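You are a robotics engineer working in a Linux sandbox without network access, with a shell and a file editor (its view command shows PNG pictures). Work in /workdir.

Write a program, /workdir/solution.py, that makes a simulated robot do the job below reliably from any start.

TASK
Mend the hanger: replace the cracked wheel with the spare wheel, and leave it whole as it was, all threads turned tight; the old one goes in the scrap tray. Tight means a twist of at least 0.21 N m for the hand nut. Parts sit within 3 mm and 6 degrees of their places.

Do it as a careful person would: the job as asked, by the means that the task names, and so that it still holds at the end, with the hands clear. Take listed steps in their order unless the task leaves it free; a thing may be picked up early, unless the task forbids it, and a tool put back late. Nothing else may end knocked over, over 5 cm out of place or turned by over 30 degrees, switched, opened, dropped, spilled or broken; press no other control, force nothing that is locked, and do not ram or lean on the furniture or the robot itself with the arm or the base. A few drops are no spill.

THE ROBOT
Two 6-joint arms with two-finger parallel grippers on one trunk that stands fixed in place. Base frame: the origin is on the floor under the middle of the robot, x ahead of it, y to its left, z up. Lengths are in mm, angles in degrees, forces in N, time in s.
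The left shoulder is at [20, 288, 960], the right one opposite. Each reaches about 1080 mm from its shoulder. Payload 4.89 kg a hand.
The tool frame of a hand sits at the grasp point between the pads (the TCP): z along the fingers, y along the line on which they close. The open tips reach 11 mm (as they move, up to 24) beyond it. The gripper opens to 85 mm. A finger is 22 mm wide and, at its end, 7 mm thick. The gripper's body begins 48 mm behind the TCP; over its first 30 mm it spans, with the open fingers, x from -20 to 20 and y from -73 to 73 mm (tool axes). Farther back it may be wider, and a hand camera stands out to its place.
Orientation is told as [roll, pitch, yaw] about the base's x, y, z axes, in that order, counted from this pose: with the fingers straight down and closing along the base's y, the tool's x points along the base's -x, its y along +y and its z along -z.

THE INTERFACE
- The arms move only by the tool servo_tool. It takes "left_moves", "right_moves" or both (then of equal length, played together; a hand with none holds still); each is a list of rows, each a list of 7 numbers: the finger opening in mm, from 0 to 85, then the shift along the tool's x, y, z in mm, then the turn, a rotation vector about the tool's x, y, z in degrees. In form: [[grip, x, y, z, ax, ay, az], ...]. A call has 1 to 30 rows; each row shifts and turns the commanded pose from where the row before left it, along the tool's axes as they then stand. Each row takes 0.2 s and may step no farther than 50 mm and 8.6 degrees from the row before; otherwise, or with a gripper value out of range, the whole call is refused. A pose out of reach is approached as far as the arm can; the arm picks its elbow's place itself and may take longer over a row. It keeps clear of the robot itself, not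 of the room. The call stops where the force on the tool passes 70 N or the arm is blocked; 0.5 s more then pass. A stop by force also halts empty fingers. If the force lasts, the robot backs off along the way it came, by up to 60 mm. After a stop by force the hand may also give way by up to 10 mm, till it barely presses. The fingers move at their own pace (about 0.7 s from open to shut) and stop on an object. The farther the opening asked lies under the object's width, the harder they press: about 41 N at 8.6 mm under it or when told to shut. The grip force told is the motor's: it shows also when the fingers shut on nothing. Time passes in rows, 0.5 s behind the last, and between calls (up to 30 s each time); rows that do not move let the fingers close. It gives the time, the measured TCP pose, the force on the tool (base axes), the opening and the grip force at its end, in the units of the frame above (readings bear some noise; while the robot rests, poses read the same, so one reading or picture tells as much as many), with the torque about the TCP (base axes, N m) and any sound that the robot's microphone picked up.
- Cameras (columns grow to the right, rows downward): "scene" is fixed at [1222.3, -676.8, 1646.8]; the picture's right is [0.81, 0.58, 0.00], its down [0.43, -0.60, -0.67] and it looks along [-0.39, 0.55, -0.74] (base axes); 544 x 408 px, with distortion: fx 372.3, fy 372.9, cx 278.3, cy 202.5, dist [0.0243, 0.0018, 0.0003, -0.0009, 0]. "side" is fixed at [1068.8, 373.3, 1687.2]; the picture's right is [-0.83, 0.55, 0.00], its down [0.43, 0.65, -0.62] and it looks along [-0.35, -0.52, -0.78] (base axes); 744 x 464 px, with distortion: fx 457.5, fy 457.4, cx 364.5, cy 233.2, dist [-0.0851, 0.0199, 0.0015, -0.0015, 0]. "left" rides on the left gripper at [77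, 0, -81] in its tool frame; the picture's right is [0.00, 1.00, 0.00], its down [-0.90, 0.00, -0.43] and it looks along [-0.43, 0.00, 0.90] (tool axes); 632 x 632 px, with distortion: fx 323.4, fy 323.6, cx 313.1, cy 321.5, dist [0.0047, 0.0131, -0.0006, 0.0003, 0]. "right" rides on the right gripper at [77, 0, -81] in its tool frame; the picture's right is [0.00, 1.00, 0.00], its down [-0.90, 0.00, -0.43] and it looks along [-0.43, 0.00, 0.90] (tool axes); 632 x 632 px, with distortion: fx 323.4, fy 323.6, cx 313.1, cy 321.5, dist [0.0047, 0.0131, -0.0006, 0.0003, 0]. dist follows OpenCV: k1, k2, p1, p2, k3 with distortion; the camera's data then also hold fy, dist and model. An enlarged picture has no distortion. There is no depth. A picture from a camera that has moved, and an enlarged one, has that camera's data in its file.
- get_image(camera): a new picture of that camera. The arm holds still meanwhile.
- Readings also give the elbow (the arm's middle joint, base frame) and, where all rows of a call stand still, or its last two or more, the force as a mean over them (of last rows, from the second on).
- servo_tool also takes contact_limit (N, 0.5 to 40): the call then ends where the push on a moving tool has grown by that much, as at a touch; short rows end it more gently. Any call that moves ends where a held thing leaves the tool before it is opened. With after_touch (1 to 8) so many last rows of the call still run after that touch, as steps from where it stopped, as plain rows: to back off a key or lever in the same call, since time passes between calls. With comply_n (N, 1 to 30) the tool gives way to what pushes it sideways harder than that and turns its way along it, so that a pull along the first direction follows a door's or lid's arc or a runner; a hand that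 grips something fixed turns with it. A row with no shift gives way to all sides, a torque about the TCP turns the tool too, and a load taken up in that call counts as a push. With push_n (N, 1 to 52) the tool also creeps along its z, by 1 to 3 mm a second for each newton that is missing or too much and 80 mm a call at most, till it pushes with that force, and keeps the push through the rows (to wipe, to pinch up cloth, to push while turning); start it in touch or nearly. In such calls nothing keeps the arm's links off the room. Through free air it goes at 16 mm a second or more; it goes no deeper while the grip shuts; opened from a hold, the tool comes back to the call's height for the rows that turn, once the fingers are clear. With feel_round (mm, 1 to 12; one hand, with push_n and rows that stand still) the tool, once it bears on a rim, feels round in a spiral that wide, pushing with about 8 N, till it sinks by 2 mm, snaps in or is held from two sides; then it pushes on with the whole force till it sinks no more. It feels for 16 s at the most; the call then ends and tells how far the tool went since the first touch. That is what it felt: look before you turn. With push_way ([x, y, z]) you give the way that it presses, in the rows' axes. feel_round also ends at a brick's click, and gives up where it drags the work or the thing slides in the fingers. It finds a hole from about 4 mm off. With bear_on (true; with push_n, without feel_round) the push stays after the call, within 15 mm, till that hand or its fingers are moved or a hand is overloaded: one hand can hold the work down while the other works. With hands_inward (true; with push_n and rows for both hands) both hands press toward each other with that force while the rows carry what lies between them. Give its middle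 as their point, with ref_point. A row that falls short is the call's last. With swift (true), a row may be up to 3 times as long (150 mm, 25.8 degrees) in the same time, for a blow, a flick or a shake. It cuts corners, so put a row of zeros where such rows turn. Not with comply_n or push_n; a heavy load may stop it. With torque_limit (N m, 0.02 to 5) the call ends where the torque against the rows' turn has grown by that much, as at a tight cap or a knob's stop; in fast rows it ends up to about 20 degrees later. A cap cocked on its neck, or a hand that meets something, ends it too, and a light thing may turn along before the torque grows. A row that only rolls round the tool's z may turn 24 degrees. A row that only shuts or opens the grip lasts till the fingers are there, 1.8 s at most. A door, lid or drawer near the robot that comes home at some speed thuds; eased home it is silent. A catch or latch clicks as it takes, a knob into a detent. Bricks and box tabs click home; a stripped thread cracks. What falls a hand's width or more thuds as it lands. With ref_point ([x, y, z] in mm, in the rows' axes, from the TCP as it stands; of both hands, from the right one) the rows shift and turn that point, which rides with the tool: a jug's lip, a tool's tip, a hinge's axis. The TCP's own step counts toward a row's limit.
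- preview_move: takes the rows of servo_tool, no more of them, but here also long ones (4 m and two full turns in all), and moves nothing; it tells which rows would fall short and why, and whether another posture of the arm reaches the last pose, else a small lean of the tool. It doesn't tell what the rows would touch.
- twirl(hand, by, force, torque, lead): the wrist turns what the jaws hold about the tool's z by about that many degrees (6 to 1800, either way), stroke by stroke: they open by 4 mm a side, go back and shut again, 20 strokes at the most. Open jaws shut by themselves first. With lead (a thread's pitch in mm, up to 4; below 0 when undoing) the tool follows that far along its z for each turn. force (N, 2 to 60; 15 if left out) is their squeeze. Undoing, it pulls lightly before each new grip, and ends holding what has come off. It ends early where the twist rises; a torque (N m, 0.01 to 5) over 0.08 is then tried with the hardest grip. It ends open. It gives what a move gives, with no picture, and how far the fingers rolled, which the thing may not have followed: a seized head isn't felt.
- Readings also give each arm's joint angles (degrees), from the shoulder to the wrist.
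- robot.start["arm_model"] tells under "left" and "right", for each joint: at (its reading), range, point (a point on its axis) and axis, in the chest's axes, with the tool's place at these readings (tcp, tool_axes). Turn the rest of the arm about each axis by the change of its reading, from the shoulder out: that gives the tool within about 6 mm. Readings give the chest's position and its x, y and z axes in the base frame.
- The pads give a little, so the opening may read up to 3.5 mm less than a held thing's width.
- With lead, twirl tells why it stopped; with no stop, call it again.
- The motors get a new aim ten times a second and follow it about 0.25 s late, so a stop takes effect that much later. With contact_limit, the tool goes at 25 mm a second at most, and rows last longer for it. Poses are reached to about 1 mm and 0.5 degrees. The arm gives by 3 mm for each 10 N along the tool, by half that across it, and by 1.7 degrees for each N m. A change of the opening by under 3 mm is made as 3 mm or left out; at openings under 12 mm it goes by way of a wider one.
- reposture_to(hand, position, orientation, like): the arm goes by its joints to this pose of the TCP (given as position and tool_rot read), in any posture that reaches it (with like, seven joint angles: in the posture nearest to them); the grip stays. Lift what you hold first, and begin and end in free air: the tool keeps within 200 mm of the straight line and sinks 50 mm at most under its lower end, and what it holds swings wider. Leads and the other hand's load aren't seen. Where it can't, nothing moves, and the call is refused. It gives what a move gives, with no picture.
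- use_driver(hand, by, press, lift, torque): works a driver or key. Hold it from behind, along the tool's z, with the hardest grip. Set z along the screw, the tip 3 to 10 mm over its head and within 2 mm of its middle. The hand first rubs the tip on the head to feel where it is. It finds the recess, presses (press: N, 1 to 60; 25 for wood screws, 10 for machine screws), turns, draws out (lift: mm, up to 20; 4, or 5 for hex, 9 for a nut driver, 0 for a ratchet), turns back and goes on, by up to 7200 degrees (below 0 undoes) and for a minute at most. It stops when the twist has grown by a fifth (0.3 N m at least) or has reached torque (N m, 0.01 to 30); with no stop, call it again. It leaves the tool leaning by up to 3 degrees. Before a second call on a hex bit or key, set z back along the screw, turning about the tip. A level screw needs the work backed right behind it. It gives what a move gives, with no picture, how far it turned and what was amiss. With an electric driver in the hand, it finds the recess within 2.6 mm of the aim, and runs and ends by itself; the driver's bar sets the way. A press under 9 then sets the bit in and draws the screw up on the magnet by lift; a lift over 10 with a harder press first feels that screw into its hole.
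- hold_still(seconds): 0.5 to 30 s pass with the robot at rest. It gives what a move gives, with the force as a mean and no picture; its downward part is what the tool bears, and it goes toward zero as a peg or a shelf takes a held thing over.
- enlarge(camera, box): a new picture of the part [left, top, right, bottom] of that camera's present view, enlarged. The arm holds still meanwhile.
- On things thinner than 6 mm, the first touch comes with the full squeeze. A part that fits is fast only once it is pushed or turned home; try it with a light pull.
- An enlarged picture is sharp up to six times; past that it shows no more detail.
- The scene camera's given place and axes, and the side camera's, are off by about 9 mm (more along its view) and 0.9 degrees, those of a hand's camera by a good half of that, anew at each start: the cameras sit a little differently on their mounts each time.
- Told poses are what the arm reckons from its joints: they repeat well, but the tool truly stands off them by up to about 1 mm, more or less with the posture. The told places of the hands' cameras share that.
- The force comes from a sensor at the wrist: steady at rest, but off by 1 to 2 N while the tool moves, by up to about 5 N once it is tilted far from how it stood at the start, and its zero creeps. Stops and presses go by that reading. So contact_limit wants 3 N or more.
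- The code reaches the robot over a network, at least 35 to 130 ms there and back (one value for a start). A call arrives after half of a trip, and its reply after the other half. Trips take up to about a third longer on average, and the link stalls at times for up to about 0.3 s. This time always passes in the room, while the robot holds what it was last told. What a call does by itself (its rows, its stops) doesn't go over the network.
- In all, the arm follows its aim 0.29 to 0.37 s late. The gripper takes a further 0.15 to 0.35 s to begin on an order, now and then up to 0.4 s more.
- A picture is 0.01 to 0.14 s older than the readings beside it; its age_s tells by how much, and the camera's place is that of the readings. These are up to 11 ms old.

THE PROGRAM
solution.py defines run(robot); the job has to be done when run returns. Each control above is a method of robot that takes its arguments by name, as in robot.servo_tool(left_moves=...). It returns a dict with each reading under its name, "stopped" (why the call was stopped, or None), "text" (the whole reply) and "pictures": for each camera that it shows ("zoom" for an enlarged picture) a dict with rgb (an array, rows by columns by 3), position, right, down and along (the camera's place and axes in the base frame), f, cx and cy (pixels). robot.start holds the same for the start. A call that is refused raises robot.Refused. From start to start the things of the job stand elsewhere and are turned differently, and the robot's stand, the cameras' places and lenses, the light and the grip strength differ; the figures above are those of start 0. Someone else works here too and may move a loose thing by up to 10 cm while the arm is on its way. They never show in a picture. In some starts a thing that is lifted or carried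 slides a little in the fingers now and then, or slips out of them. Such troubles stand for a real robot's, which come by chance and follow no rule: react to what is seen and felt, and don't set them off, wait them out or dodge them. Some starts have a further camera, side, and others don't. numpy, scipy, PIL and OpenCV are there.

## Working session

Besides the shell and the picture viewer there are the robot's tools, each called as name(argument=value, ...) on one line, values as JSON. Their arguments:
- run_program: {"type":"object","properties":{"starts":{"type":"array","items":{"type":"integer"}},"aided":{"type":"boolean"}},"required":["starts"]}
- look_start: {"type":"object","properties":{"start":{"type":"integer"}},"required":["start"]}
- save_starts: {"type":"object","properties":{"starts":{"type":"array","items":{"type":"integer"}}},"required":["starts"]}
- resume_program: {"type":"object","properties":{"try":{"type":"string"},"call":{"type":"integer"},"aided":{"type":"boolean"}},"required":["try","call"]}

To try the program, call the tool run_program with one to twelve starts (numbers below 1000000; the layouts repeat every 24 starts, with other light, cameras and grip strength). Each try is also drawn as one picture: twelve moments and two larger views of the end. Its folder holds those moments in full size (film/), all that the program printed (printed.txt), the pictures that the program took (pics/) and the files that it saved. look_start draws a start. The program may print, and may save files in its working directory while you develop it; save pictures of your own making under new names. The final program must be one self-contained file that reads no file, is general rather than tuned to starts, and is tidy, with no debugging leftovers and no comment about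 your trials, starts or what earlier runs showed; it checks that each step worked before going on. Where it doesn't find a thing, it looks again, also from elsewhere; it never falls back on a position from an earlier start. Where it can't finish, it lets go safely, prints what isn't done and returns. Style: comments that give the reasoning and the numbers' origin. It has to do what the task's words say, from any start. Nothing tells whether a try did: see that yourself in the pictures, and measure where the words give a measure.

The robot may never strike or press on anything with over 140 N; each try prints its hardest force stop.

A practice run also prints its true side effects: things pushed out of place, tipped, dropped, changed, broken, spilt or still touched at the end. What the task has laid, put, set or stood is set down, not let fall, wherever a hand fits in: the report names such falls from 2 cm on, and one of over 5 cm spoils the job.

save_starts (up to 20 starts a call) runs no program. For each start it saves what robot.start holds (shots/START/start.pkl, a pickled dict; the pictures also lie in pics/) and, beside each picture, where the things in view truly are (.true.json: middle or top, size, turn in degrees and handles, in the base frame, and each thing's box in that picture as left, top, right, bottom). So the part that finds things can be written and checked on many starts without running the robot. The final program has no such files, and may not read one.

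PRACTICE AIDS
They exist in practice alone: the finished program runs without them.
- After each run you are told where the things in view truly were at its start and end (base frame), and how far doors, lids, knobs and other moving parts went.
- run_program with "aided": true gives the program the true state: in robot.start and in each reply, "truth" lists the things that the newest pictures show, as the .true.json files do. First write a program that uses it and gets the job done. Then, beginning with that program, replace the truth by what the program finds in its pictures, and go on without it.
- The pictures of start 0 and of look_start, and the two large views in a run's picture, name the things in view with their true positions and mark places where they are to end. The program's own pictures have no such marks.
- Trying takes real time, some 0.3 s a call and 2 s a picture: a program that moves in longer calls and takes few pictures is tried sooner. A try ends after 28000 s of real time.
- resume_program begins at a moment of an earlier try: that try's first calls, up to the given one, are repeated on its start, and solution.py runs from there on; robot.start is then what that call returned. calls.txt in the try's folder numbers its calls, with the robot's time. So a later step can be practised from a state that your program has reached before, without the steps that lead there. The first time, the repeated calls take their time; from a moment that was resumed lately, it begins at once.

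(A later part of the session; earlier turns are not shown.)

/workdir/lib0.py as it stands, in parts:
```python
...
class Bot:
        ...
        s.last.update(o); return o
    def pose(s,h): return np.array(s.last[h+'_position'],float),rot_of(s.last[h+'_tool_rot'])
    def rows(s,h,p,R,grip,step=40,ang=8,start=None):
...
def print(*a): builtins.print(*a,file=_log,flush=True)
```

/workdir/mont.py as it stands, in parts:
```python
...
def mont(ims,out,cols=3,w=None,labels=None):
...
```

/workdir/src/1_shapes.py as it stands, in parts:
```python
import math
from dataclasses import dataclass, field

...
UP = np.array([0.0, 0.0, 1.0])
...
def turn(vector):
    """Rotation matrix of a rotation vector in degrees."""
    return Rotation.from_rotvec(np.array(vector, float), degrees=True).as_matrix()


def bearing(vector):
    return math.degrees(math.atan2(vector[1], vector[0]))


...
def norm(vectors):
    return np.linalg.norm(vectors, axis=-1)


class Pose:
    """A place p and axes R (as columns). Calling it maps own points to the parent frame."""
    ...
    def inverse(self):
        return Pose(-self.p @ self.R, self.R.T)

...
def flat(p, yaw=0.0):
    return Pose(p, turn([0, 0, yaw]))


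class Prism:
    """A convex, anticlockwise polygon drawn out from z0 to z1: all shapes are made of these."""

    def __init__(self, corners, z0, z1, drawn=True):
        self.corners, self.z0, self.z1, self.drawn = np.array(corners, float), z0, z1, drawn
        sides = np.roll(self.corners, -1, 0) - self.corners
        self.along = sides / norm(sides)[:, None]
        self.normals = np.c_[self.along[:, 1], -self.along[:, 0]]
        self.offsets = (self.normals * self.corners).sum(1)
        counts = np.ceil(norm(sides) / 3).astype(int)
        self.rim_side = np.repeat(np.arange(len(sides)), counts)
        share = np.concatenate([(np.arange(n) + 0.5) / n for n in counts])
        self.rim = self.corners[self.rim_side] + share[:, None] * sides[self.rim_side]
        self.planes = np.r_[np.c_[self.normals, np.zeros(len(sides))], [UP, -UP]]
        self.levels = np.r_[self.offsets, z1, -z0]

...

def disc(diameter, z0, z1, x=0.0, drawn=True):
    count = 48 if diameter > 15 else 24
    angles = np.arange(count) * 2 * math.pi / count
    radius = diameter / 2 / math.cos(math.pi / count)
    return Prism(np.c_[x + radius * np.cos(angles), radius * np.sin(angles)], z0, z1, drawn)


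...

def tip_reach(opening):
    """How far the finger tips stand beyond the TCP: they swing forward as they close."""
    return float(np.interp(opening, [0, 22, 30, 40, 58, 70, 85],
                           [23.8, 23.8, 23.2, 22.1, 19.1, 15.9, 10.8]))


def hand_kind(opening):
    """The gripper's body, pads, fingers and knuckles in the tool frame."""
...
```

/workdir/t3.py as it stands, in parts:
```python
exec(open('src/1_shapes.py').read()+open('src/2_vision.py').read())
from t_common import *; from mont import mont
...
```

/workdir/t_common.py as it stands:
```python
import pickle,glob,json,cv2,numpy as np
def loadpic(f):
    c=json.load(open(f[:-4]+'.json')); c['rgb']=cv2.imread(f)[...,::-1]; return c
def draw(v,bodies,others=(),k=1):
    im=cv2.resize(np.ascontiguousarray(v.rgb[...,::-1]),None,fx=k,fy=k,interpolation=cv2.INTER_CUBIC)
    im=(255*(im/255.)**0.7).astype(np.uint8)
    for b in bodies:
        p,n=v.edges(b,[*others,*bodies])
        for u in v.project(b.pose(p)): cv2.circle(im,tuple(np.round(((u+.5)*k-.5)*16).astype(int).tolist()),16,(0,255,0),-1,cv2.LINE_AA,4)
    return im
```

View /tmp/a.png

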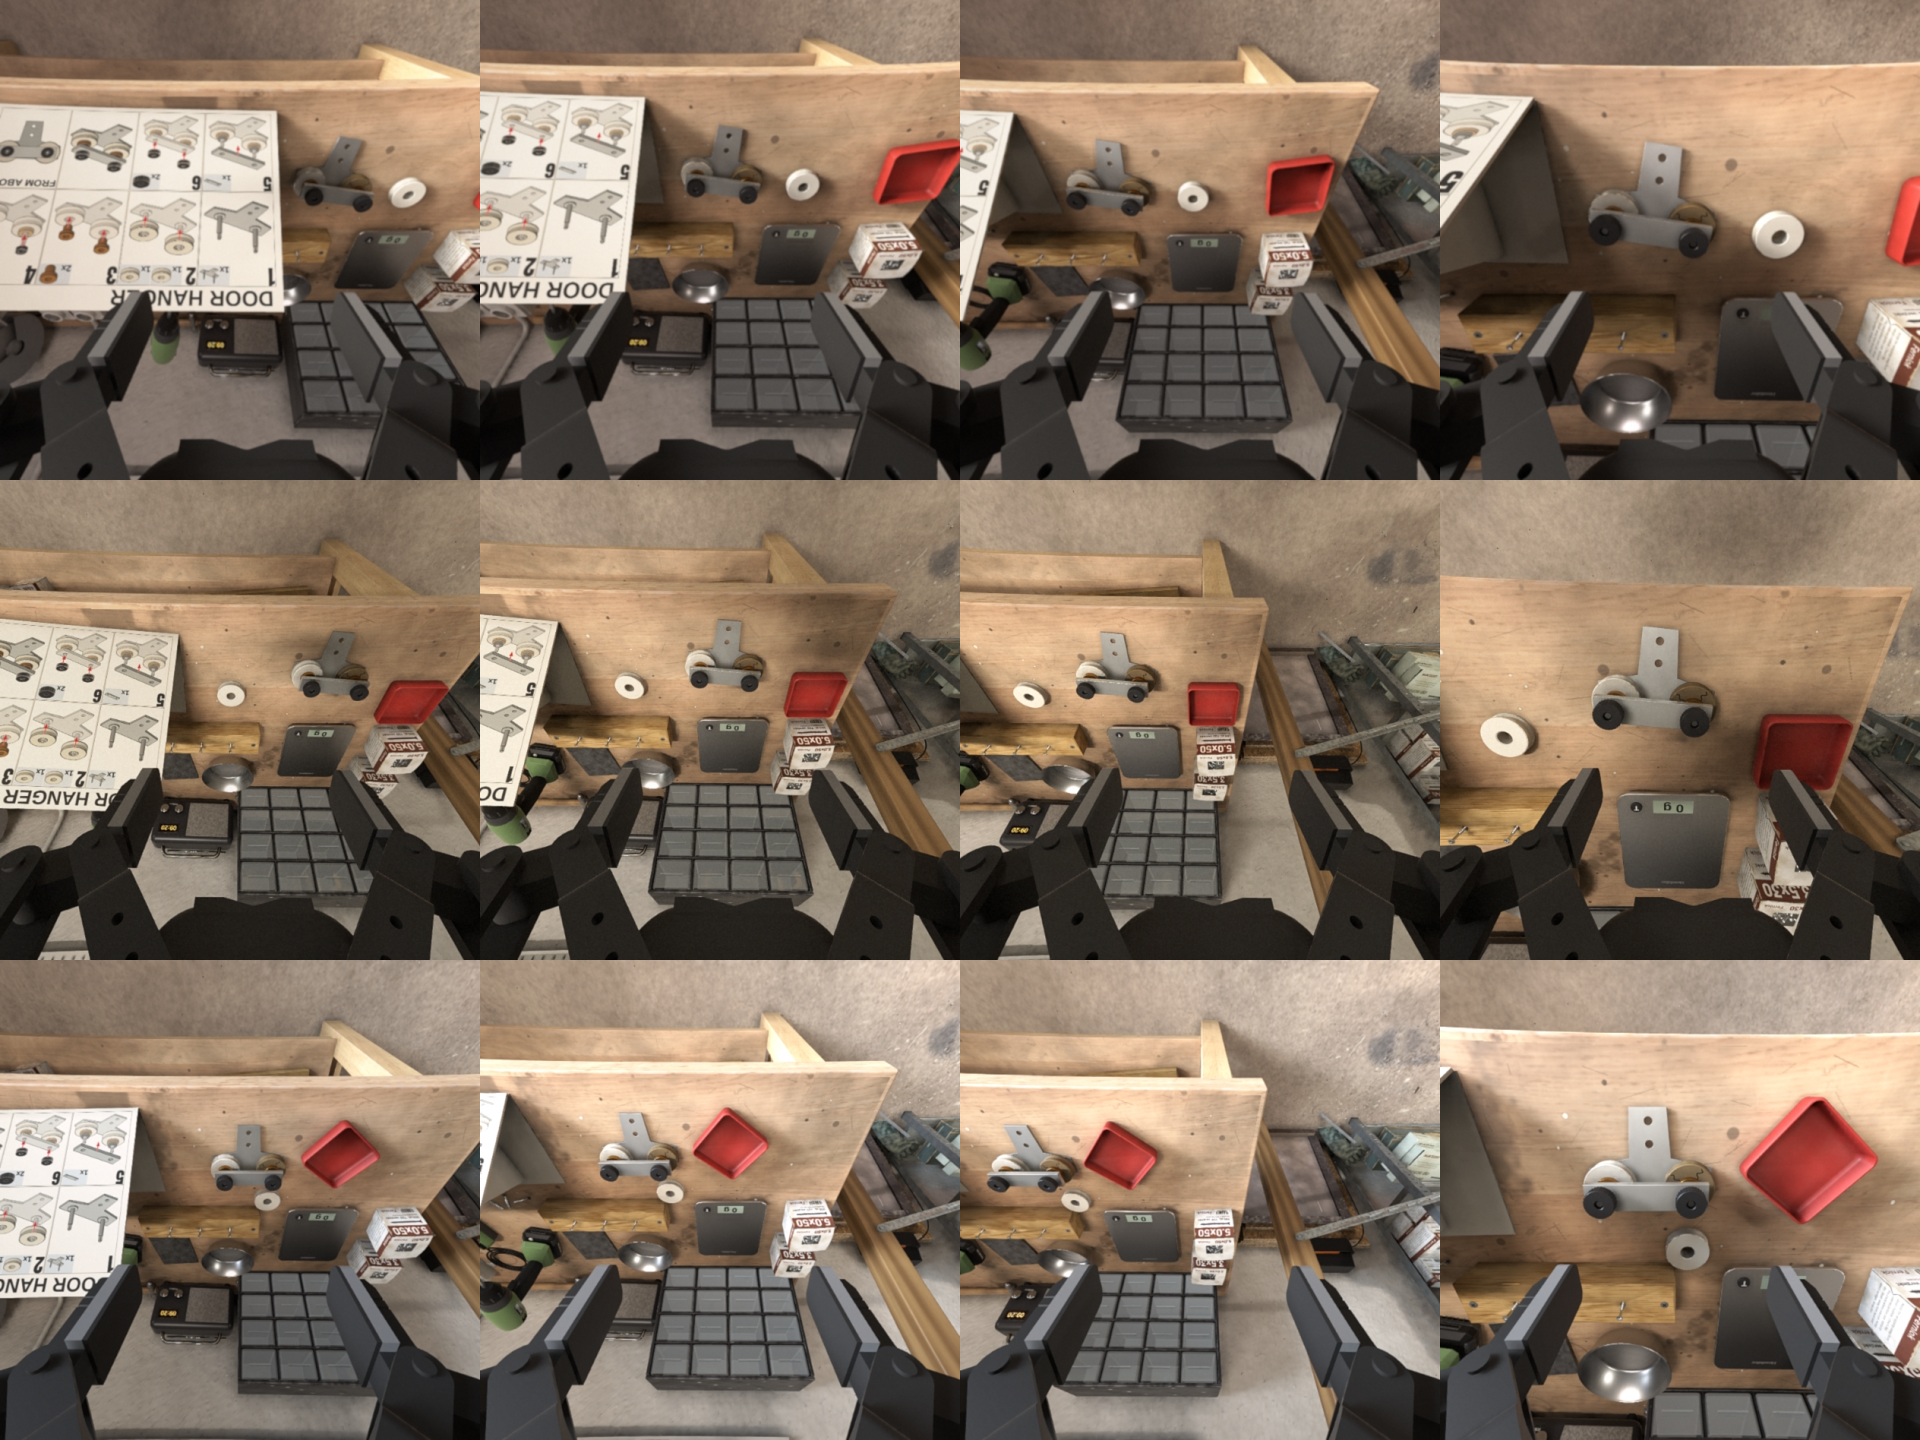

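```bash
cd /workdir && cat runs/011_start25/log.txt | cut -c1-600; ls runs/009_start24; python3 - <<'E'
import re
s=open('src/1_shapes.py').read()
s=s.replace("from dataclasses import dataclass, field","from contextlib import contextmanager\nfrom dataclasses import dataclass")
s=s.replace('''    def __init__(self, corners, z0, z1, drawn=True):
        self.corners, self.z0, self.z1, self.drawn = np.array(corners, float), z0, z1, drawn
''','''    def __init__(self, corners, z0, z1, colour=None):
        self.corners, self.z0, self.z1 = np.array(corners, float), z0, z1
        self.colour = colour        # without one it shows no outline of its own
        self.vertices = np.array([[*corner, z] for corner in self.corners for z in (z0, z1)])
''')
a=s.index('def disc('); b=s.index('def tip_reach')
s=s[:a]+'''def disc(diameter, z0, z1, colour=None, x=0.0):
    count = 48 if diameter > 15 else 24
    angles = np.arange(count) * 2 * math.pi / count
    radius = diameter / 2 / math.cos(math.pi / count)
    return Prism(np.c_[x + radius * np.cos(angles), radius * np.sin(angles)], z0, z1, colour)


def box(x0, x1, y0, y1, z0, z1, colour=None):
    y0, y1 = sorted((y0, y1))
    return Prism([(x0, y0), (x1, y0), (x1, y1), (x0, y1)], z0, z1, colour)


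def rounded_square(width, radius, z0, z1, colour=None):
    quarter = np.radians([0, 30, 60, 90])
    corner = (width / 2 - radius) * (1 + 1j) + radius * np.exp(1j * quarter)
    corners = np.concatenate([corner * 1j ** k for k in range(4)])
    return Prism(np.c_[corners.real, corners.imag], z0, z1, colour)


@dataclass(eq=False)
class Kind:
    """A sort of thing. Its origin is the middle of its foot, z up."""
    name: str
    solids: list
    period: float = 0.0         # the turn after which it looks the same; 0 if it is round
    height: float = 0.0
    width: float = 0.0          # between the pads
    hold: float = 0.0           # height of the finger tips over its foot in a grip
    seat: float = 0.0           # height of its foot over the bench when it is mounted

    @property
    def radius(self):
        return max(norm(solid.corners).max() for solid in self.solids)


def wheel_kind(name, colour):
    solids = [disc(58, 0.5, 3, colour), disc(46, 3, 15), disc(58, 15, 17.5, colour)]
    return Kind(name, solids, height=18, width=58, hold=1.8, seat=8)


# Sizes in mm, measured on the parts. The discs end where their chamfers begin, because
# that is where their outlines lie when seen from above. In a grip the finger tips stay
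# nearly 2 mm over whatever the part rests on.
STUDS = (-45.0, 45.0)           # along the frame's x; its stem points along its -y
STUD_TOP = 65.0
WHEEL = wheel_kind("spare wheel", "white")
CRACKED = wheel_kind("cracked wheel", "brown")
BUSH = Kind("bush", [disc(18, 1, 18.5, "bronze"), disc(30, 18.5, 25.5, "bronze")],
            height=26, width=30, hold=19.6, seat=8)
COLLAR = Kind("collar", [disc(22, 0.5, 8.5, "black")], height=9, width=22, hold=1.8, seat=34)
PLATE = Kind("side plate", [box(-64, 64, -15, 15, 0.3, 7.7, "steel")], period=180,
             height=8, width=30, hold=1.5, seat=43)
NUT = Kind("hand nut", [disc(16, 0, 5.6, "black"), disc(30.2, 5.6, 16.4, "black")],
           height=17, width=30, hold=4, seat=51)
FRAME = Kind("hanger", [
    Prism([(-72, 18), (-72, -18), (-24, -30), (24, -30), (72, -18), (72, 18)], 0, 5, "steel"),
    Prism([(-24.07, -29), (-20, -85), (20, -85), (24.07, -29)], 0, 5, "steel"),
    *(disc(10, 9, 49.5, "steel", x) for x in STUDS),
    *(disc(8, 49.5, 63.7, "steel", x) for x in STUDS)], period=360, height=5)
TRAY = Kind("scrap tray", [rounded_square(105, 9, 0, 28, "red"), rounded_square(99, 6, 4, 28)],
            period=90, height=28)
TRAY_FLOOR = 4.0


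def assembled(parts):
    """The frame and the parts on it as one shape."""
    solids = [Prism(solid.corners + [part.stud, 0], solid.z0 + part.kind.seat,
                    solid.z1 + part.kind.seat, solid.colour)
              for part in parts for solid in part.kind.solids]
    return Kind(FRAME.name, FRAME.solids + solids, FRAME.period, height=STUD_TOP)


@dataclass(eq=False)
class Body:
    kind: Kind
    pose: Pose = None
    stud: float = None          # where along the frame's x it is mounted, if it is

    def outline(self, eye):
        """Own points and tangents of the edges seen from the eye, and whose solid each is."""
        eye = self.pose.inverse()(eye)
        pieces = [solid.outline(eye) for solid in self.kind.solids]
        points, tangents = (np.concatenate(column) for column in zip(*pieces))
        owners = np.repeat(np.arange(len(pieces)), [len(piece[0]) for piece in pieces])
        for k, solid in enumerate(self.kind.solids):
            covered = (solid.gap(points) < 0.05) | solid.hides(points, eye, -0.15)
            keep = np.where(owners == k, solid.colour is not None, ~covered)
            points, tangents, owners = points[keep], tangents[keep], owners[keep]
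        return points, tangents, owners

    def hides(self, points, eye):
        inward = self.pose.inverse()
        points, eye = inward(points), inward(eye)
        return np.any([solid.hides(points, eye, 1.0) for solid in self.kind.solids], 0)

    def gap(self, points):
        points = self.pose.inverse()(points)
        return np.min([solid.gap(points) for solid in self.kind.solids], 0)

    def rims(self):
        """Points along the edges of all end faces: what a hand could meet."""
        return self.pose([[*point, z] for solid in self.kind.solids
                          for point in solid.rim[::2] for z in (solid.z0, solid.z1)])

    @property
    def lowest(self):
        return min(self.pose(solid.vertices)[:, 2].min() for solid in self.kind.solids)

    @property
    def middle(self):
        return self.pose([0, 0, self.kind.height / 2])


'''+s[b:]
open('src/1_shapes.py','w').write(s)
E
cat > src/2_vision.py <<'E'
# ---------------------------------------------------------------- seeing

# Ranges of lightness and of red over blue, as logarithms of their ratio to the bench's wood.
# They are wide because a part may lie in the arm's shadow or mirror the lamp.
COLOURS = {"black": ((-9, -0.3), (-9, -0.12)), "steel": ((-1.0, 9), (-9, -0.14)),
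           "white": ((-0.5, 9), (-9, -0.1)), "brown": ((-9, 0.2), (-0.12, 0.4)),
           "bronze": ((-9, 9), (0.12, 9)), "red": ((-9, 0.3), (0.3, 9))}


class Mount:
    """How the hand camera truly sits, relative to its told pose."""

    def __init__(self):
        self.error = Pose()


class View:
    """A picture, free of distortion, with the camera's pose."""

    def __init__(self, picture, mount, hand):
        self.mount = mount
        self.focus = np.array([picture["f"], picture.get("fy", picture["f"])], float)
        self.middle = np.array([picture["cx"], picture["cy"]], float)
        axes = np.column_stack([picture[key] for key in ("right", "down", "along")])
        self.told = Pose(picture["position"], Rotation.from_matrix(axes).as_matrix())
        rgb = np.ascontiguousarray(picture["rgb"], np.uint8)
        self.size = np.array(rgb.shape[1::-1])
        if picture.get("dist") is not None:
            lens = np.r_[np.c_[np.diag(self.focus), self.middle], [UP]]
            maps = cv2.initUndistortRectifyMap(lens, np.array(picture["dist"], float), None,
                                               lens, tuple(self.size.tolist()), cv2.CV_32FC1)
            rgb = cv2.remap(rgb, *maps, cv2.INTER_CUBIC, borderMode=cv2.BORDER_REPLICATE)
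        self.rgb = rgb  #dev
        self.open = np.ones(rgb.shape[:2], np.uint8)        # where the hand isn't in the way
        for solid in hand.kind.solids:
            corners = self.project(hand.pose(solid.vertices))
            cv2.fillConvexPoly(self.open, cv2.convexHull(np.int32(corners)), 0)
        self.open = cv2.erode(self.open, np.ones((9, 9)), borderValue=0)
        # In logarithms, exposure and colour cast only add constants. The channels are
        # lightness, red over green, green over blue; the 12 keeps grain down in the dark.
        mix = np.float32([[1 / 3, 1 / 3, 1 / 3], [1, -1, 0], [0, 1, -1]])
        tone = np.log(cv2.GaussianBlur(np.float32(rgb), (0, 0), 0.8) + 12) @ mix.T
        self.tone = tone - wood_tone(tone[::4, ::4][self.open[::4, ::4] > 0])

    @property
    def camera(self):
        return self.told * self.mount.error

    def project(self, points):
        local = self.camera.inverse()(points)
        return self.middle + self.focus * local[..., :2] / np.maximum(local[..., 2:], 1.0)

    def scale(self, point):
        """Pixels per mm at a point."""
        return self.focus[0] / max(self.camera.inverse()(point)[2], 1.0)

    def sample(self, pixels):
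        """Tones at a 2-D array of pixels."""
        return cv2.remap(self.tone, np.float32(pixels), None, cv2.INTER_LINEAR,
                         borderMode=cv2.BORDER_REPLICATE)

    def tones(self, grid):
        """The picture laid on a 2-D array of points."""
        return self.sample(self.project(grid))

    def sees(self, points, bodies=()):
        """Which points are in the picture and hidden neither by the hand nor by the bodies."""
        pixels = np.clip(self.project(points), 0, self.size - 1).astype(int)
        seen = self.open[pixels[..., 1], pixels[..., 0]] > 0
        for body in bodies:
            seen[seen] = ~body.hides(points[seen], self.camera.p)
        return seen

    def edges(self, body, others):
        """A body's visible outline: its own points and their normals in the picture."""
        points, tangents, _ = body.outline(self.camera.p)
        seen = self.sees(body.pose(points), [other for other in others if other is not body])
        points, tangents = points[seen], tangents[seen]
        along = self.project(body.pose(points + 0.1 * tangents)) - self.project(body.pose(points))
        along /= norm(along)[:, None] + 1e-12
        return points, np.c_[along[:, 1], -along[:, 0]]


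def wood_tone(tones):
    """The bench's tone: the commonest one that is warmer than grey and less so than bronze."""
    warm = tones[(np.abs(tones[:, 1:] - [0.24, 0.26]) < [0.13, 0.18]).all(1)]
    if len(warm) < 50:
        return np.float32([np.median(tones[:, 0]), 0.2, 0.24])
    warmth = warm[:, 1] + warm[:, 2]
    return np.median(warm[warmth >= np.percentile(warmth, 30)], 0)


def coloured(tones, colour):
    (darkest, lightest), (coldest, warmest) = COLOURS[colour]
    light, warmth = tones[..., 0], tones[..., 1] + tones[..., 2]
    return (light > darkest) & (light < lightest) & (warmth > coldest) & (warmth < warmest)


def wooden(tones):
    """Bare bench, in light or shade: half-way to the hue of grey things is the limit."""
    return (np.abs(tones[..., 1:]) < [0.08, 0.11]).all(-1)


def contrast(step):
    """Size of a step in tone. Colour counts double: shadows mostly change the lightness."""
    return norm(step * np.float32([1, 2, 2]))


def nearest_edges(view, pixels, normals, reach):
    """Offset along each normal to the likeliest edge, and how far that edge is trusted."""
    steps = np.arange(-math.ceil(reach) - 2, math.ceil(reach) + 3)
    lines = pixels[:, None] + steps[None, :, None] * normals[:, None]
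    aside = np.c_[normals[:, 1], -normals[:, 0]][:, None]
    profile = sum(view.sample(lines + k * aside) for k in (-1.5, 0, 1.5)) / 3
    strength = contrast(profile[:, 2:] - profile[:, :-2])
    before, here, after = strength[:, :-2], strength[:, 1:-1], strength[:, 2:]
    liking = (here >= before) * (here > after) * np.sqrt(here)
    liking *= np.exp(-0.7 * (steps[2:-2] / reach) ** 2)
    best = np.arange(len(pixels)), liking.argmax(1)
    bend = np.minimum(before[best] - 2 * here[best] + after[best], -1e-6)
    offset = steps[2:-2][best[1]] + np.clip(0.5 * (before[best] - after[best]) / bend, -1, 1)
    return offset, (liking[best] > 0) * np.clip((here[best] - 0.03) / 0.12, 0, 1)


ON_BENCH = (0, 1, 5)            # freedoms, as indices into shift x, y, z and turn x, y, z
BETWEEN_PADS = (0, 2, 4)
ANY_WAY = (0, 1, 2, 3, 4, 5)


def fit(views, body, others, freedoms=ON_BENCH, axes=np.eye(3), reaches=(3, 2, 1, 0.6), mount=None):
    """Shift a body (and the camera's mount) till its outline lies on edges in the pictures.

    Each round looks for edges within a shorter reach (mm). Returns the share of the
    visible outline that ends on an edge.
    """
    def apply(change, pose, error):
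        full = np.zeros(6)
        full[list(freedoms)] = change[:len(freedoms)]
        body.pose = Pose(pose.p + axes @ full[:3], turn(axes @ full[3:]) @ pose.R)
        if mount:
            mount.error = error * Pose(change[-6:-3], turn(change[-3:]))

    def misses(marks):
        return np.concatenate([((view.project(body.pose(points)) - goals) * across).sum(1)
                               for view, points, goals, across in marks])

    count = len(freedoms) + (6 if mount else 0)
    for reach in reaches:
        marks, trust, slack = [], [], []
        for view in views:
            points, normals = view.edges(body, others)
            if len(points):
                scale = view.scale(body.middle)
                pixels, span = view.project(body.pose(points)), max(reach * scale, 2.0)
                offset, weight = nearest_edges(view, pixels, normals, span)
                marks.append((view, points, pixels + offset[:, None] * normals, normals / scale))
                trust.append(weight)
                slack.append(np.full(len(points), span / scale))
        if sum(map(len, trust)) < 16:
            return 0.0
        trust, slack = np.concatenate(trust), np.concatenate(slack)
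        state = body.pose, mount and mount.error
        start, slopes = misses(marks), []
        for nudge in 0.01 * np.eye(count):
            apply(nudge, *state)
            slopes.append((misses(marks) - start) / 0.01)
        slopes, miss = np.array(slopes).T, start
        for softness in (1.0, 0.5, 0.3, 0.25, 0.25):      # stray edges count less and less
            weighted = slopes.T * trust / (1 + (miss / (softness * slack)) ** 2) * (reach / slack)
            change = -np.linalg.solve(weighted @ slopes + 0.02 * np.eye(count), weighted @ start)
            miss = start + slopes @ change
        apply(change, *state)
    return float(np.mean((np.abs(miss) < 0.6 * slack) & (trust > 0.15)))


def level_grid(centre, half, step):
    """A square of points on the level of its centre; the first index runs along x."""
    offsets = np.arange(-half, half + step, step)
    x, y = np.meshgrid(offsets, offsets, indexing="ij")
    return np.dstack([x, y, 0 * x]) + np.asarray(centre, float)


def edge_maps(tones):
    """For eight directions, where an edge runs that way within one cell (0 to 1)."""
    by_x, by_y = np.gradient(tones, axis=(0, 1))
    slopes = [contrast(math.cos(angle) * by_x + math.sin(angle) * by_y)
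              for angle in np.arange(8) * math.pi / 8]
    return [cv2.dilate(np.clip((slopes[k - 4] - slopes[k]) / 0.08, 0, 1), np.ones((3, 3)))
            for k in range(8)]


def search(view, kind, pose, half, count=3, step=2.0):
    """The likeliest places for a thing, as (score, pose), best first.

    The given pose is shifted by up to half each way and turned about the vertical. The score
    is the share of its outline that lies on edges, times the share that has its colour.
    """
    body = Body(kind, pose)
    points, tangents, owners = body.outline(body.middle + 1e4 * UP)
    centres = np.array([solid.vertices.mean(0) for solid in kind.solids])
    inward = (centres[owners] - points) @ pose.R.T * [1, 1, 0]
    points, tangents = points @ pose.R.T, tangents @ pose.R.T
    inner = points + 3 * inward / (norm(inward)[:, None] + 1e-6)
    margin = math.ceil(norm(points[:, :2]).max() / step) + 2
    grid = level_grid(pose.p, half + margin * step, step)
    size = len(grid) - 2 * margin

    marks, levels, paints = [], {}, {}
    for k in np.linspace(0, len(points) - 1, min(len(points), 80)).astype(int):
        z, colour = 3 * round(points[k, 2] / 3), kind.solids[owners[k]].colour
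        if z not in levels:         # each height gets its own map, so parallax drops out
            tones, seen = view.tones(grid + z * UP), view.sees(grid + z * UP)
            levels[z] = tones, seen, [edges * seen for edges in edge_maps(tones)]
        tones, seen, edges = levels[z]
        if (z, colour) not in paints:
            paints[z, colour] = np.float32(coloured(tones, colour) & seen)
        marks.append((k, edges, paints[z, colour]))

    def shifted(image, offset):
        i, j = margin + np.round(offset[:2] / step).astype(int)
        return image[i:i + size, j:j + size]

    period = kind.period if abs(pose.R[2, 2]) > 0.99 else 360
    best, best_yaw = np.zeros((2, size, size), np.float32)
    for yaw in np.arange(0, max(period, 1), math.degrees(2.5 / margin)):
        spin = turn([0, 0, yaw])
        on_edge, in_colour = np.zeros((2, size, size), np.float32)
        for k, edges, paint in marks:
            on_edge += shifted(edges[round((bearing(tangents[k]) + yaw) / 22.5) % 8],
                               spin @ points[k])
            in_colour += shifted(paint, spin @ inner[k])
        score = on_edge * in_colour / len(marks) ** 2
        best_yaw[score > best] = yaw
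        best = np.maximum(best, score)
    found = []
    for _ in range(count):
        i, j = np.unravel_index(best.argmax(), best.shape)
        place = Pose(grid[i + margin, j + margin], turn([0, 0, best_yaw[i, j]]) @ pose.R)
        found.append((float(best[i, j]), place))
        cv2.circle(best, (int(j), int(i)), margin // 2, 0, -1)
    return found


def bench_level(views, centre):
    """The height at which neighbouring pictures agree best. Faint grain counts like print."""
    def agreement(z):
        grid = level_grid([*centre, z], 240, 4)
        maps = []
        for view in views:
            light = view.tones(grid)[..., 0]
            detail = ndimage.gaussian_filter(light, 0.8) - ndimage.gaussian_filter(light, 3)
            maps.append(np.tanh(detail / 0.02) * view.sees(grid))
        # The camera's mount may be twisted by a degree or two: that is a cell along x.
        return max(sum((np.roll(one, slip, 0) * other).sum() for one, other in zip(maps, maps[1:]))
                   for slip in (-1, 0, 1))

    rough = max(np.arange(650.0, 1050, 8), key=agreement)
    return max(rough + np.arange(-7, 8), key=agreement)


def leaflet_points(views, centre):
    """Points on the tall leaflet, an A3 board that leans back by 27 degrees; maybe none.

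    Laid on the bench's level, all pictures show white behind its foot. The front edge of
    that patch is the foot itself, and its end toward the centre is the board's corner.
    """
    grid = level_grid(centre, 450, 2)
    seen = [view.sees(grid) for view in views]
    white = np.any(seen, 0)
    for view, shown in zip(views, seen):
        tones = view.tones(grid)
        paper = coloured(tones, "white") & (tones[..., 0] > -0.05)
        white &= ndimage.binary_closing(paper, np.ones((5, 5))) | ~shown
    labels, count = ndimage.label(ndimage.binary_opening(white, np.ones((7, 7))))
    areas = np.bincount(labels.ravel())[1:]
    if not count or areas.max() < 2500:         # cells of 4 mm2: four times a wheel's face
        return np.empty((0, 3))
    patch = grid[labels == areas.argmax() + 1]
    away = np.sign(patch[:, 1].mean() - centre[1])
    corner = patch[(patch[:, 0] + away * patch[:, 1]).argmin()]
    slope = turn([0, 27, 0]) @ UP
    return np.array([corner + [0, away * along, 0] + up * slope
                     for along in range(0, 421, 20) for up in range(0, 301, 10)])


E
cat > t4.py <<'E'
exec(open('src/1_shapes.py').read()+open('src/2_vision.py').read())
from t_common import *; from mont import mont
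import time
ims=[]
parts=[Body(k,None,x) for x in STUDS for k in (BUSH,COLLAR,NUT)]+[Body(PLATE,None,0),Body(CRACKED,None,-45),Body(WHEEL,None,45)]
H=assembled(parts)
for f in sorted(glob.glob('runs/010*/data.pkl')):
    d,touch=pickle.load(open(f,'rb'))
    m=Mount(); A=[View(x[1],m,Body(hand_kind(x[3]),Pose(*x[2]))) for x in d]
    tr={t['name']:t for x in d for t in x[4] if 'centre' in t}
    t0=time.time(); z=bench_level(A[:3],(800,-80)); print(f[14:16],'z',z,round(time.time()-t0,2))
    print('  wood',[tuple((100*(np.log(v.rgb[300:303,300:303].mean((0,1))+12)@np.array([[1/3,1/3,1/3],[1,-1,0],[0,1,-1]]).T-v.tone[301,301])).round().astype(int).tolist()[1:]) for v in A])
    for kind,name in((H,'side plate'),(WHEEL,'spare wheel'),(TRAY,'scrap tray')):
        for v in A[:3]:
            t0=time.time(); c=search(v,kind,Pose([800,-80,z]),400); t1=time.time()
            o=[]
            for s,p in c:
                b=Body(kind,p); q=fit([v],b,[])
                o.append('%.2f q%.2f d%3d'%(s,q,norm(b.pose.p[:2]-tr[name]['centre'][:2])))
            print('  ',name[:6],' | '.join(o),'%.1fs'%(t1-t0))
    L=leaflet_points(A[:3],[*tr['side plate']['centre'][:2],z]); T=tr['door hanger leaflet']
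    print('  leaflet',L[:1],flat(T['centre'],T['yaw'])([-210,-96,0]).round())
E
python3 t4.py
```

```text
fine2 [799 -32 939] t 28.0 [799.1, -31.7, 939.4] [0.4, -0.1, -120.4] F [-0.6, -0.2, 0.0] T [0.04, -0.07, 0.02] w 44.9 0.0 None
grip 20 t 29.5 [799.0, -31.8, 938.9] [0.3, -0.1, -120.3] F [0.6, -1.7, 0.0] T [0.22, 0.14, 0.02] w 29.9 31.3 None
 t 31.4 [799.0, -31.9, 938.9] [0.3, 0.0, -120.3] F [-0.6, -2.0, 8.5] T [0.27, 0.18, 0.02] w 29.9 30.9 None
[(-117, -0.13), (-112, -0.11), (-108, -0.05), (-104, -0.04), (-100, -0.05), (-96, -0.02), (-92, -0.04), (-88, -0.01), (-84, -0.03), (-80, -0.02)] {'stopped': None, 't': 40.9}
[([759.0, -71.0, 892.0], -99.0), ([799.0, -32.0, 920.0], -60.0), ([785.0, -120.0, 920.0], -99.0)] [-0.7, 0.3, 0.7] [-0.8, -1.0, 11.0] real 38.86313772201538
[(-84, 0.03), (-88, 0.06), (-92, 0.06), (-96, 0.06), (-100, 0.06), (-104, 0.08), (-108, 0.1), (-112, 0.15), (-116, 0.17), (-120, 0.21), (-124, 0.28), (-127, 0.34), (-132, 0.27), (-136, 0.22), (-140, 0.36), (-143, 0.34), (-148, 0.3), (-152, 0.29), (-156, 0.32), (-156, 0.28)] {'stopped': None, 't': 59.9}
[([754.0, -65.0, 892.0], -107.0), ([799.0, -31.0, 920.0], -119.0), ([773.0, -117.0, 920.0], -107.0)] [-0.8, 0.4, 0.9] [1.7, 2.3, 4.7] real 87.93700790405273
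 t 61.1 [798.7, -32.6, 937.0] [0.0, 0.1, -156.7] F [1.5, -0.3, 0.2] T [-0.04, 0.05, 0.11] w 29.6 30.3 None
grip 45 t 62.7 [799.0, -32.8, 939.2] [-0.1, 0.1, -156.7] F [0.3, 0.0, -0.6] T [0.02, 0.05, 0.01] w 45.6 0.1 None
fine2 [ 785.  -120.6  939. ] t 71.1 [784.9, -121.3, 939.8] [-0.2, 0.0, -120.1] F [0.6, -1.0, 2.3] T [-0.04, -0.01, 0.02] w 47.6 0.0 None
go [685.4 -38.8 990.8] t 74.7 [685.2, -39.0, 990.1] [0.0, -29.8, -34.9] F [-0.6, 0.6, 2.0] T [0.05, 0.04, 0.01] w 13.9 0.1 None
go [715.4 -58.8 898.8] t 76.0 [716.3, -58.7, 899.4] [-0.1, -29.9, -34.9] F [-0.3, 0.0, 2.4] T [0.14, 0.09, 0.04] w 13.9 0.1 None
go [715.4 -58.8 885.8] t 77.8 [716.1, -58.8, 892.2] [0.0, -30.0, -34.9] F [0.2, -0.7, 2.9] T [0.25, 0.16, 0.05] w 13.9 0.0 stopped in row 6 (left hand): the force on the tool changed by as much as was asked; the commanded pose now lies on the row's line, as far along as the tool got
 t 79.6 [715.9, -58.6, 891.9] [0.5, -30.8, -35.0] F [-2.3, 0.4, 19.0] T [0.38, 0.02, 0.14] w 13.9 0.4 None
real 136.9923598766327
grip 20 t 81.3 [785.9, -121.9, 951.9] [0.8, 0.3, -119.9] F [3.5, -2.7, 19.6] T [-0.27, -0.07, 0.07] w 17.7 2.6 None
[(-120, 0.02)] {'stopped': 'stopped in row 1 (right hand): the held thing left the tool; the commanded pose is now the measured one', 't': 82.2, 'stopped in row 1 (right hand)': 'the held thing left the tool; the commanded pose is now the measured one'}
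[([766.0, -74.0, 892.0], -105.0), ([809.0, -39.0, 920.0], -117.0), ([787.0, -126.0, 920.0], -105.0)] [-2.5, 0.8, 20.7] [-0.5, -1.0, 1.5] real 154.8806848526001
[(-124, 0.03), (-128, 0.03), (-132, 0.02), (-136, 0.02), (-140, 0.03), (-144, 0.03), (-148, 0.03), (-152, 0.01), (-156, 0.03), (-160, 0.03), (-163, 0.01), (-163, 0.0), (-163, 0.0), (-163, 0.0), (-163, 0.0), (-163, 0.01), (-163, 0.01), (-163, 0.02), (-164, 0.0), (-164, 0.0)] {'stopped': None, 't': 102.1}
[([766.0, -74.0, 892.0], -105.0), ([809.0, -39.0, 920.0], -117.0), ([787.0, -126.0, 920.0], -105.0)] [-2.7, 1.0, 20.4] [-0.8, 1.1, 3.0] real 266.9131054878235
[(-160, -0.01), (-156, -0.01), (-152, -0.02), (-148, -0.02), (-144, -0.03), (-140, -0.01)] {'stopped': None, 't': 107.8}
[([766.0, -74.0, 892.0], -105.0), ([809.0, -39.0, 920.0], -117.0), ([787.0, -126.0, 920.0], -105.0)] [-2.3, 1.1, 20.4] [0.4, 0.4, 3.4] real 298.4579768180847
grip 45 t 109.4 [788.6, -129.8, 950.7] [-0.7, 1.0, -139.9] F [-0.1, -0.3, -0.3] T [0.06, -0.03, 0.01] w 44.9 0.0 None
every row is in reach
calls.txt
film
film.png
log.txt
pics
printed.txt
solution.py
25 z 874.0 0.58
  wood [(21, 22), (22, 22), (21, 22), (21, 22), (25, 26), (25, 26), (24, 25), (23, 24), (25, 26), (20, 22), (22, 24)]
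   side p 0.48 q0.60 d  5 | 0.38 q0.37 d552 | 0.37 q0.42 d 44 3.8s
   side p 0.57 q0.59 d  6 | 0.42 q0.51 d440 | 0.39 q0.35 d410 3.7s
   side p 0.65 q0.57 d 12 | 0.40 q0.34 d360 | 0.39 q0.42 d380 3.8s
   spare  0.80 q0.82 d  7 | 0.74 q0.55 d497 | 0.73 q0.62 d465 0.2s
   spare  0.87 q0.77 d  4 | 0.61 q0.52 d621 | 0.60 q0.53 d255 0.2s
   spare  0.87 q0.84 d  6 | 0.64 q0.71 d290 | 0.62 q0.80 d273 0.2s
   scrap  0.14 q0.40 d377 | 0.14 q0.53 d403 | 0.07 q0.26 d341 0.6s
   scrap  0.87 q0.26 d 17 | 0.30 q0.42 d 43 | 0.25 q0.17 d 51 0.5s
   scrap  1.00 q0.41 d  9 | 0.32 q0.37 d 31 | 0.30 q0.25 d 36 0.5s
  leaflet [[ 664. -194.  874.]] [ 667. -192.  993.]
27 z 862.0 0.6
  wood [(20, 25), (20, 25), (20, 24), (20, 24), (22, 26), (22, 26), (21, 25), (21, 25), (21, 27), (20, 25), (21, 26)]
   side p 0.65 q0.81 d  3 | 0.49 q0.57 d366 | 0.40 q0.49 d353 3.6s
   side p 0.63 q0.79 d  5 | 0.41 q0.40 d304 | 0.40 q0.53 d337 3.7s
   side p 0.72 q0.74 d  9 | 0.45 q0.48 d367 | 0.43 q0.49 d346 3.9s
   spare  0.88 q0.97 d  3 | 0.69 q0.51 d148 | 0.64 q0.44 d196 0.2s
   spare  0.81 q0.91 d  7 | 0.66 q0.51 d195 | 0.62 q0.35 d212 0.2s
   spare  0.78 q0.95 d 12 | 0.63 q0.50 d465 | 0.63 q0.54 d489 0.3s
   scrap  0.98 q0.55 d  2 | 0.37 q0.43 d 44 | 0.30 q0.37 d 43 0.5s
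   scrap  1.00 q0.49 d  1 | 0.35 q0.47 d 44 | 0.26 q0.27 d 48 0.5s
   scrap  1.00 q0.51 d  5 | 0.34 q0.43 d 38 | 0.29 q0.37 d 51 0.4sTraceback (most recent call last):
  File "/workdir/t4.py", line 21, in <module>
    L=leaflet_points(A[:3],[*tr['side plate']['centre'][:2],z]); T=tr['door hanger leaflet']
                                                                   ~~^^^^^^^^^^^^^^^^^^^^^^^
KeyError: 'door hanger leaflet'
```

```bash
cd /workdir && python3 - <<'E'
s=open('src/2_vision.py').read()
s=s.replace('''    found = []
    for _ in range(count):''','''    # Clutter and print have edges everywhere, but no bare bench around them.
    bare = ndimage.uniform_filter(np.float32(wooden(view.tones(grid))), 2 * margin + 12)
    best *= np.interp(shifted(bare, np.zeros(2)), [0, 0.35], [0.5, 1])
    found = []
    for _ in range(count):''')
open('src/2_vision.py','w').write(s)
E
cat > t5.py <<'E'
exec(open('src/1_shapes.py').read()+open('src/2_vision.py').read())
from t_common import *; from mont import mont
import time
ims=[];ims2=[]
parts=[Body(k,None,x) for x in STUDS for k in (BUSH,COLLAR,NUT)]+[Body(PLATE,None,0),Body(CRACKED,None,-45),Body(WHEEL,None,45)]
H=assembled(parts)
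for f in sorted(glob.glob('runs/010*/data.pkl')):
    d,touch=pickle.load(open(f,'rb'))
    m=Mount(); A=[View(x[1],m,Body(hand_kind(x[3]),Pose(*x[2]))) for x in d]
    tr={t['name']:t for x in d for t in x[4] if 'centre' in t}
    z=bench_level(A[:3],(800,-80))
    c=search(A[1],H,Pose([800,-120,z]),260); print(f[14:16],z,[round(s,2) for s,p in c])
    h=Body(H,c[0][1]); seen=[]
    for v in A[4::2]:
        s,h.pose=search(v,H,h.pose,24,1)[0]
        q=fit([v],h,[],(0,1,2,5),reaches=(4,3,2,1,.6)); seen.append(h.pose); print('   ',round(s,2),round(q,2),h.pose.p.round(1),round(h.pose.yaw,1))
    zt=touch[0][2]-23.9-51
    M=np.concatenate([np.c_[np.eye(3)[:,:2],-v.told.R] for v in A[4::2]])
    sol=np.linalg.lstsq(M,np.concatenate([p.p-zt*UP for p in seen]),rcond=None)[0]
    h.pose=Pose([*sol[:2],zt],h.pose.R); m.error=Pose(sol[2:])
    t0=time.time(); q=fit(A[4::2],h,[],reaches=(5,4,3,2,1,.6,.6),mount=m)
    print('  cal',round(q,2),h.pose.p.round(1),round(h.pose.yaw,1),tr['side plate']['centre'],tr['side plate']['yaw'],m.error.p.round(1),Rotation.from_matrix(m.error.R).as_rotvec(degrees=True).round(2),round(time.time()-t0,1))
    N=Body(Kind('n',[disc(30.2,56.6,67.4,'black',x) for x in(-45,45)]+[box(-64,64,-15,15,43.3,50.7,'steel')]),h.pose); e=m.error
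    q=fit(A[4::2],N,[],reaches=(2,1,.6,.6),mount=m); print('  nuts',round(q,2),N.pose.p.round(1),round(N.pose.yaw,1),m.error.p.round(1),Rotation.from_matrix(m.error.R).as_rotvec(degrees=True).round(2)); m.error=e
    s,p=search(A[2],TRAY,Pose([800,50,zt]),300)[0]; T=Body(TRAY,p); q=fit(A[1:4],T,[]); print('  tray',round(q,2),T.pose.p.round(1),round(T.pose.yaw),tr['scrap tray'])
    if f[14:16]=='30':
        u=A[3].project(T.middle).astype(int)*4; ims.append(draw(A[3],[T],k=4)[u[1]-400:u[1]+400,u[0]-400:u[0]+400]); ims.append(draw(A[8],[h]))
    L=leaflet_points(A[:3],h.pose.p); T=tr.get('door hanger leaflet')
    print('  leaflet',L[:1].round(),T and flat(T['centre'],T['yaw'])([-210,-96,0]).round())
    g=level_grid(h.pose.p,330,2)
    bare=np.any([wooden(v.tones(g))&v.sees(g) for v in A[:4]],0)
    o=cv2.remap(A[1].rgb[...,::-1].copy(),np.float32(A[1].project(g)),None,1); o[bare,1]=255; ims2.append(o)
mont(ims,'/tmp/a.png',2,700);mont(ims2,'/tmp/b.png',3)
E
python3 t5.py
```

```text
25 874.0 [0.57, 0.38, 0.37]
    0.6 0.73 [793.5 -73.7 860.2] -99.1
    0.65 0.78 [793.2 -78.2 860.4] -99.0
    0.66 0.72 [794.5 -75.8 860.6] -99.1
    0.56 0.79 [793.1 -74.  860.7] -99.1
  cal 0.81 [792.2 -75.9 860. ] -98.8 [792.0, -76.0, 907.0] -99.0 [-1.8  0.6  0.3] [ 0.44 -0.06 -0.33] 0.5
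  nuts 0.92 [792.1 -75.9 860. ] -99.3 [-1.6  0.   0.6] [ 0.28 -0.18  0.14]
  tray 0.64 [789.1 269.8 860. ] 9 {'name': 'scrap tray', 'centre': [788.0, 268.0, 874.0], 'size': [105.0, 105.0, 28.0], 'yaw': -82.0, 'tilt': 0, 'foot_top_z': [860.0, 888.0]}
  leaflet [[ 666. -204.  860.]] [ 667. -192.  993.]
27 862.0 [0.63, 0.37, 0.35]
    0.66 0.84 [818.4 -69.7 854.2] -95.3
    0.81 0.86 [816.8 -79.4 854. ] -95.2
    0.72 0.82 [820.7 -75.4 854. ] -95.4
    0.6 0.85 [819.4 -69.9 854. ] -95.2
  cal 0.83 [815.7 -73.8 860.5] -94.2 [815.0, -74.0, 907.0] -95.0 [-4.9 -0.  -7.2] [ 0.04  0.25 -1.01] 0.5
  nuts 0.93 [815.6 -73.9 860.5] -94.4 [-4.9 -0.2 -7. ] [-0.    0.22 -0.85]
  tray 0.57 [884.9 118.8 860.5] 1 {'name': 'scrap tray', 'centre': [883.0, 116.0, 874.0], 'size': [105.0, 105.0, 28.0], 'yaw': -90.0, 'tilt': 0, 'foot_top_z': [860.0, 888.0]}
  leaflet [[540. -50. 860.]] None
30 878.0 [0.67, 0.48, 0.4]
    0.62 0.83 [ 840.4 -231.3  866.3] -89.6
    0.73 0.8 [ 834.2 -232.3  866.6] -89.5
    0.7 0.83 [ 837.4 -233.7  866.3] -89.6
    0.54 0.79 [ 840.  -231.8  866.5] -89.6
  cal 0.83 [ 837.  -230.6  859.8] -89.6 [837.0, -231.0, 907.0] -89.0 [ 2.  -4.9  4.8] [ 0.23 -0.28 -0.07] 0.4
  nuts 0.94 [ 837.  -230.6  859.8] -89.6 [ 2.3 -4.9  5.1] [ 0.2  -0.38 -0.01]
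  tray 0.59 [807.1 -53.2 859.8] 51 {'name': 'scrap tray', 'centre': [811.0, -57.0, 874.0], 'size': [105.0, 105.0, 28.0], 'yaw': -39.0, 'tilt': 0, 'foot_top_z': [860.0, 888.0]}
  leaflet [[ 547. -447.  860.]] None
35 870.0 [0.68, 0.41, 0.37]
    0.65 0.81 [874.6 -89.  860.5] -80.4
    0.7 0.85 [871.6 -96.9 860.6] -80.5
    0.74 0.85 [875.6 -94.  860.7] -80.6
    0.61 0.83 [873.7 -89.2 860.5] -80.4
  cal 0.84 [871.1 -92.9 861.4] -81.7 [871.0, -93.0, 907.0] -82.0 [-2.6 -2.7 -2.2] [-0.07 -0.26  1.23] 0.5
  nuts 0.94 [871.  -93.  861.4] -81.9 [-2.7 -2.9 -1.8] [-0.12 -0.25  1.39]
  tray 0.47 [890.9 112.4 861.4] 83 {'name': 'scrap tray', 'centre': [888.0, 112.0, 874.0], 'size': [105.0, 105.0, 28.0], 'yaw': -100.0, 'tilt': 0, 'foot_top_z': [860.0, 888.0]}
  leaflet [[ 789. -233.  861.]] [ 788. -221.  993.]
36 858.0 [0.69, 0.43, 0.42]
    0.69 0.82 [ 807.5 -200.   854.8] -74.1
    0.71 0.9 [ 817.4 -200.5  855.1] -74.0
    0.77 0.9 [ 812.4 -197.1  855. ] -74.0
    0.6 0.8 [ 807.2 -201.9  855.2] -74.1
  cal 0.86 [ 812.5 -202.5  860.3] -73.7 [812.0, -203.0, 907.0] -74.0 [-1.7  6.9 -2.5] [ 0.06 -0.12 -0.44] 0.5
  nuts 0.94 [ 812.4 -202.7  860.3] -73.9 [-1.4  6.4 -2.2] [-0.07 -0.24 -0.18]
  tray 0.55 [797.   73.1 860.3] 73 {'name': 'scrap tray', 'centre': [798.0, 71.0, 874.0], 'size': [105.0, 105.0, 28.0], 'yaw': -107.0, 'tilt': 0, 'foot_top_z': [860.0, 888.0]}
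  leaflet [[ 676. -333.  860.]] [ 673. -319.  993.]
45 869.0 [0.67, 0.4, 0.39]
    0.67 0.89 [ 720.9 -212.4  860.6] -125.2
    0.84 0.74 [ 722.9 -215.3  859.9] -125.3
    0.67 0.84 [ 722.5 -213.8  860.3] -125.4
    0.58 0.9 [ 722.  -213.5  860.6] -125.3
  cal 0.81 [ 721.3 -214.8  860. ] -125.9 [721.0, -215.0, 907.0] -125.0 [ 0.4 -0.8  0.4] [-0.28 -0.57  0.5 ] 0.7
  nuts 0.9 [ 721.3 -214.7  860. ] -125.7 [ 0.5 -0.8  0.5] [-0.26 -0.61  0.34]
  tray 0.47 [741.9 101.4 860. ] 13 {'name': 'scrap tray', 'centre': [746.0, 101.0, 874.0], 'size': [105.0, 105.0, 28.0], 'yaw': -76.0, 'tilt': 0, 'foot_top_z': [860.0, 888.0]}
  leaflet [[ 613. -355.  860.]] [ 615. -342.  993.]
```

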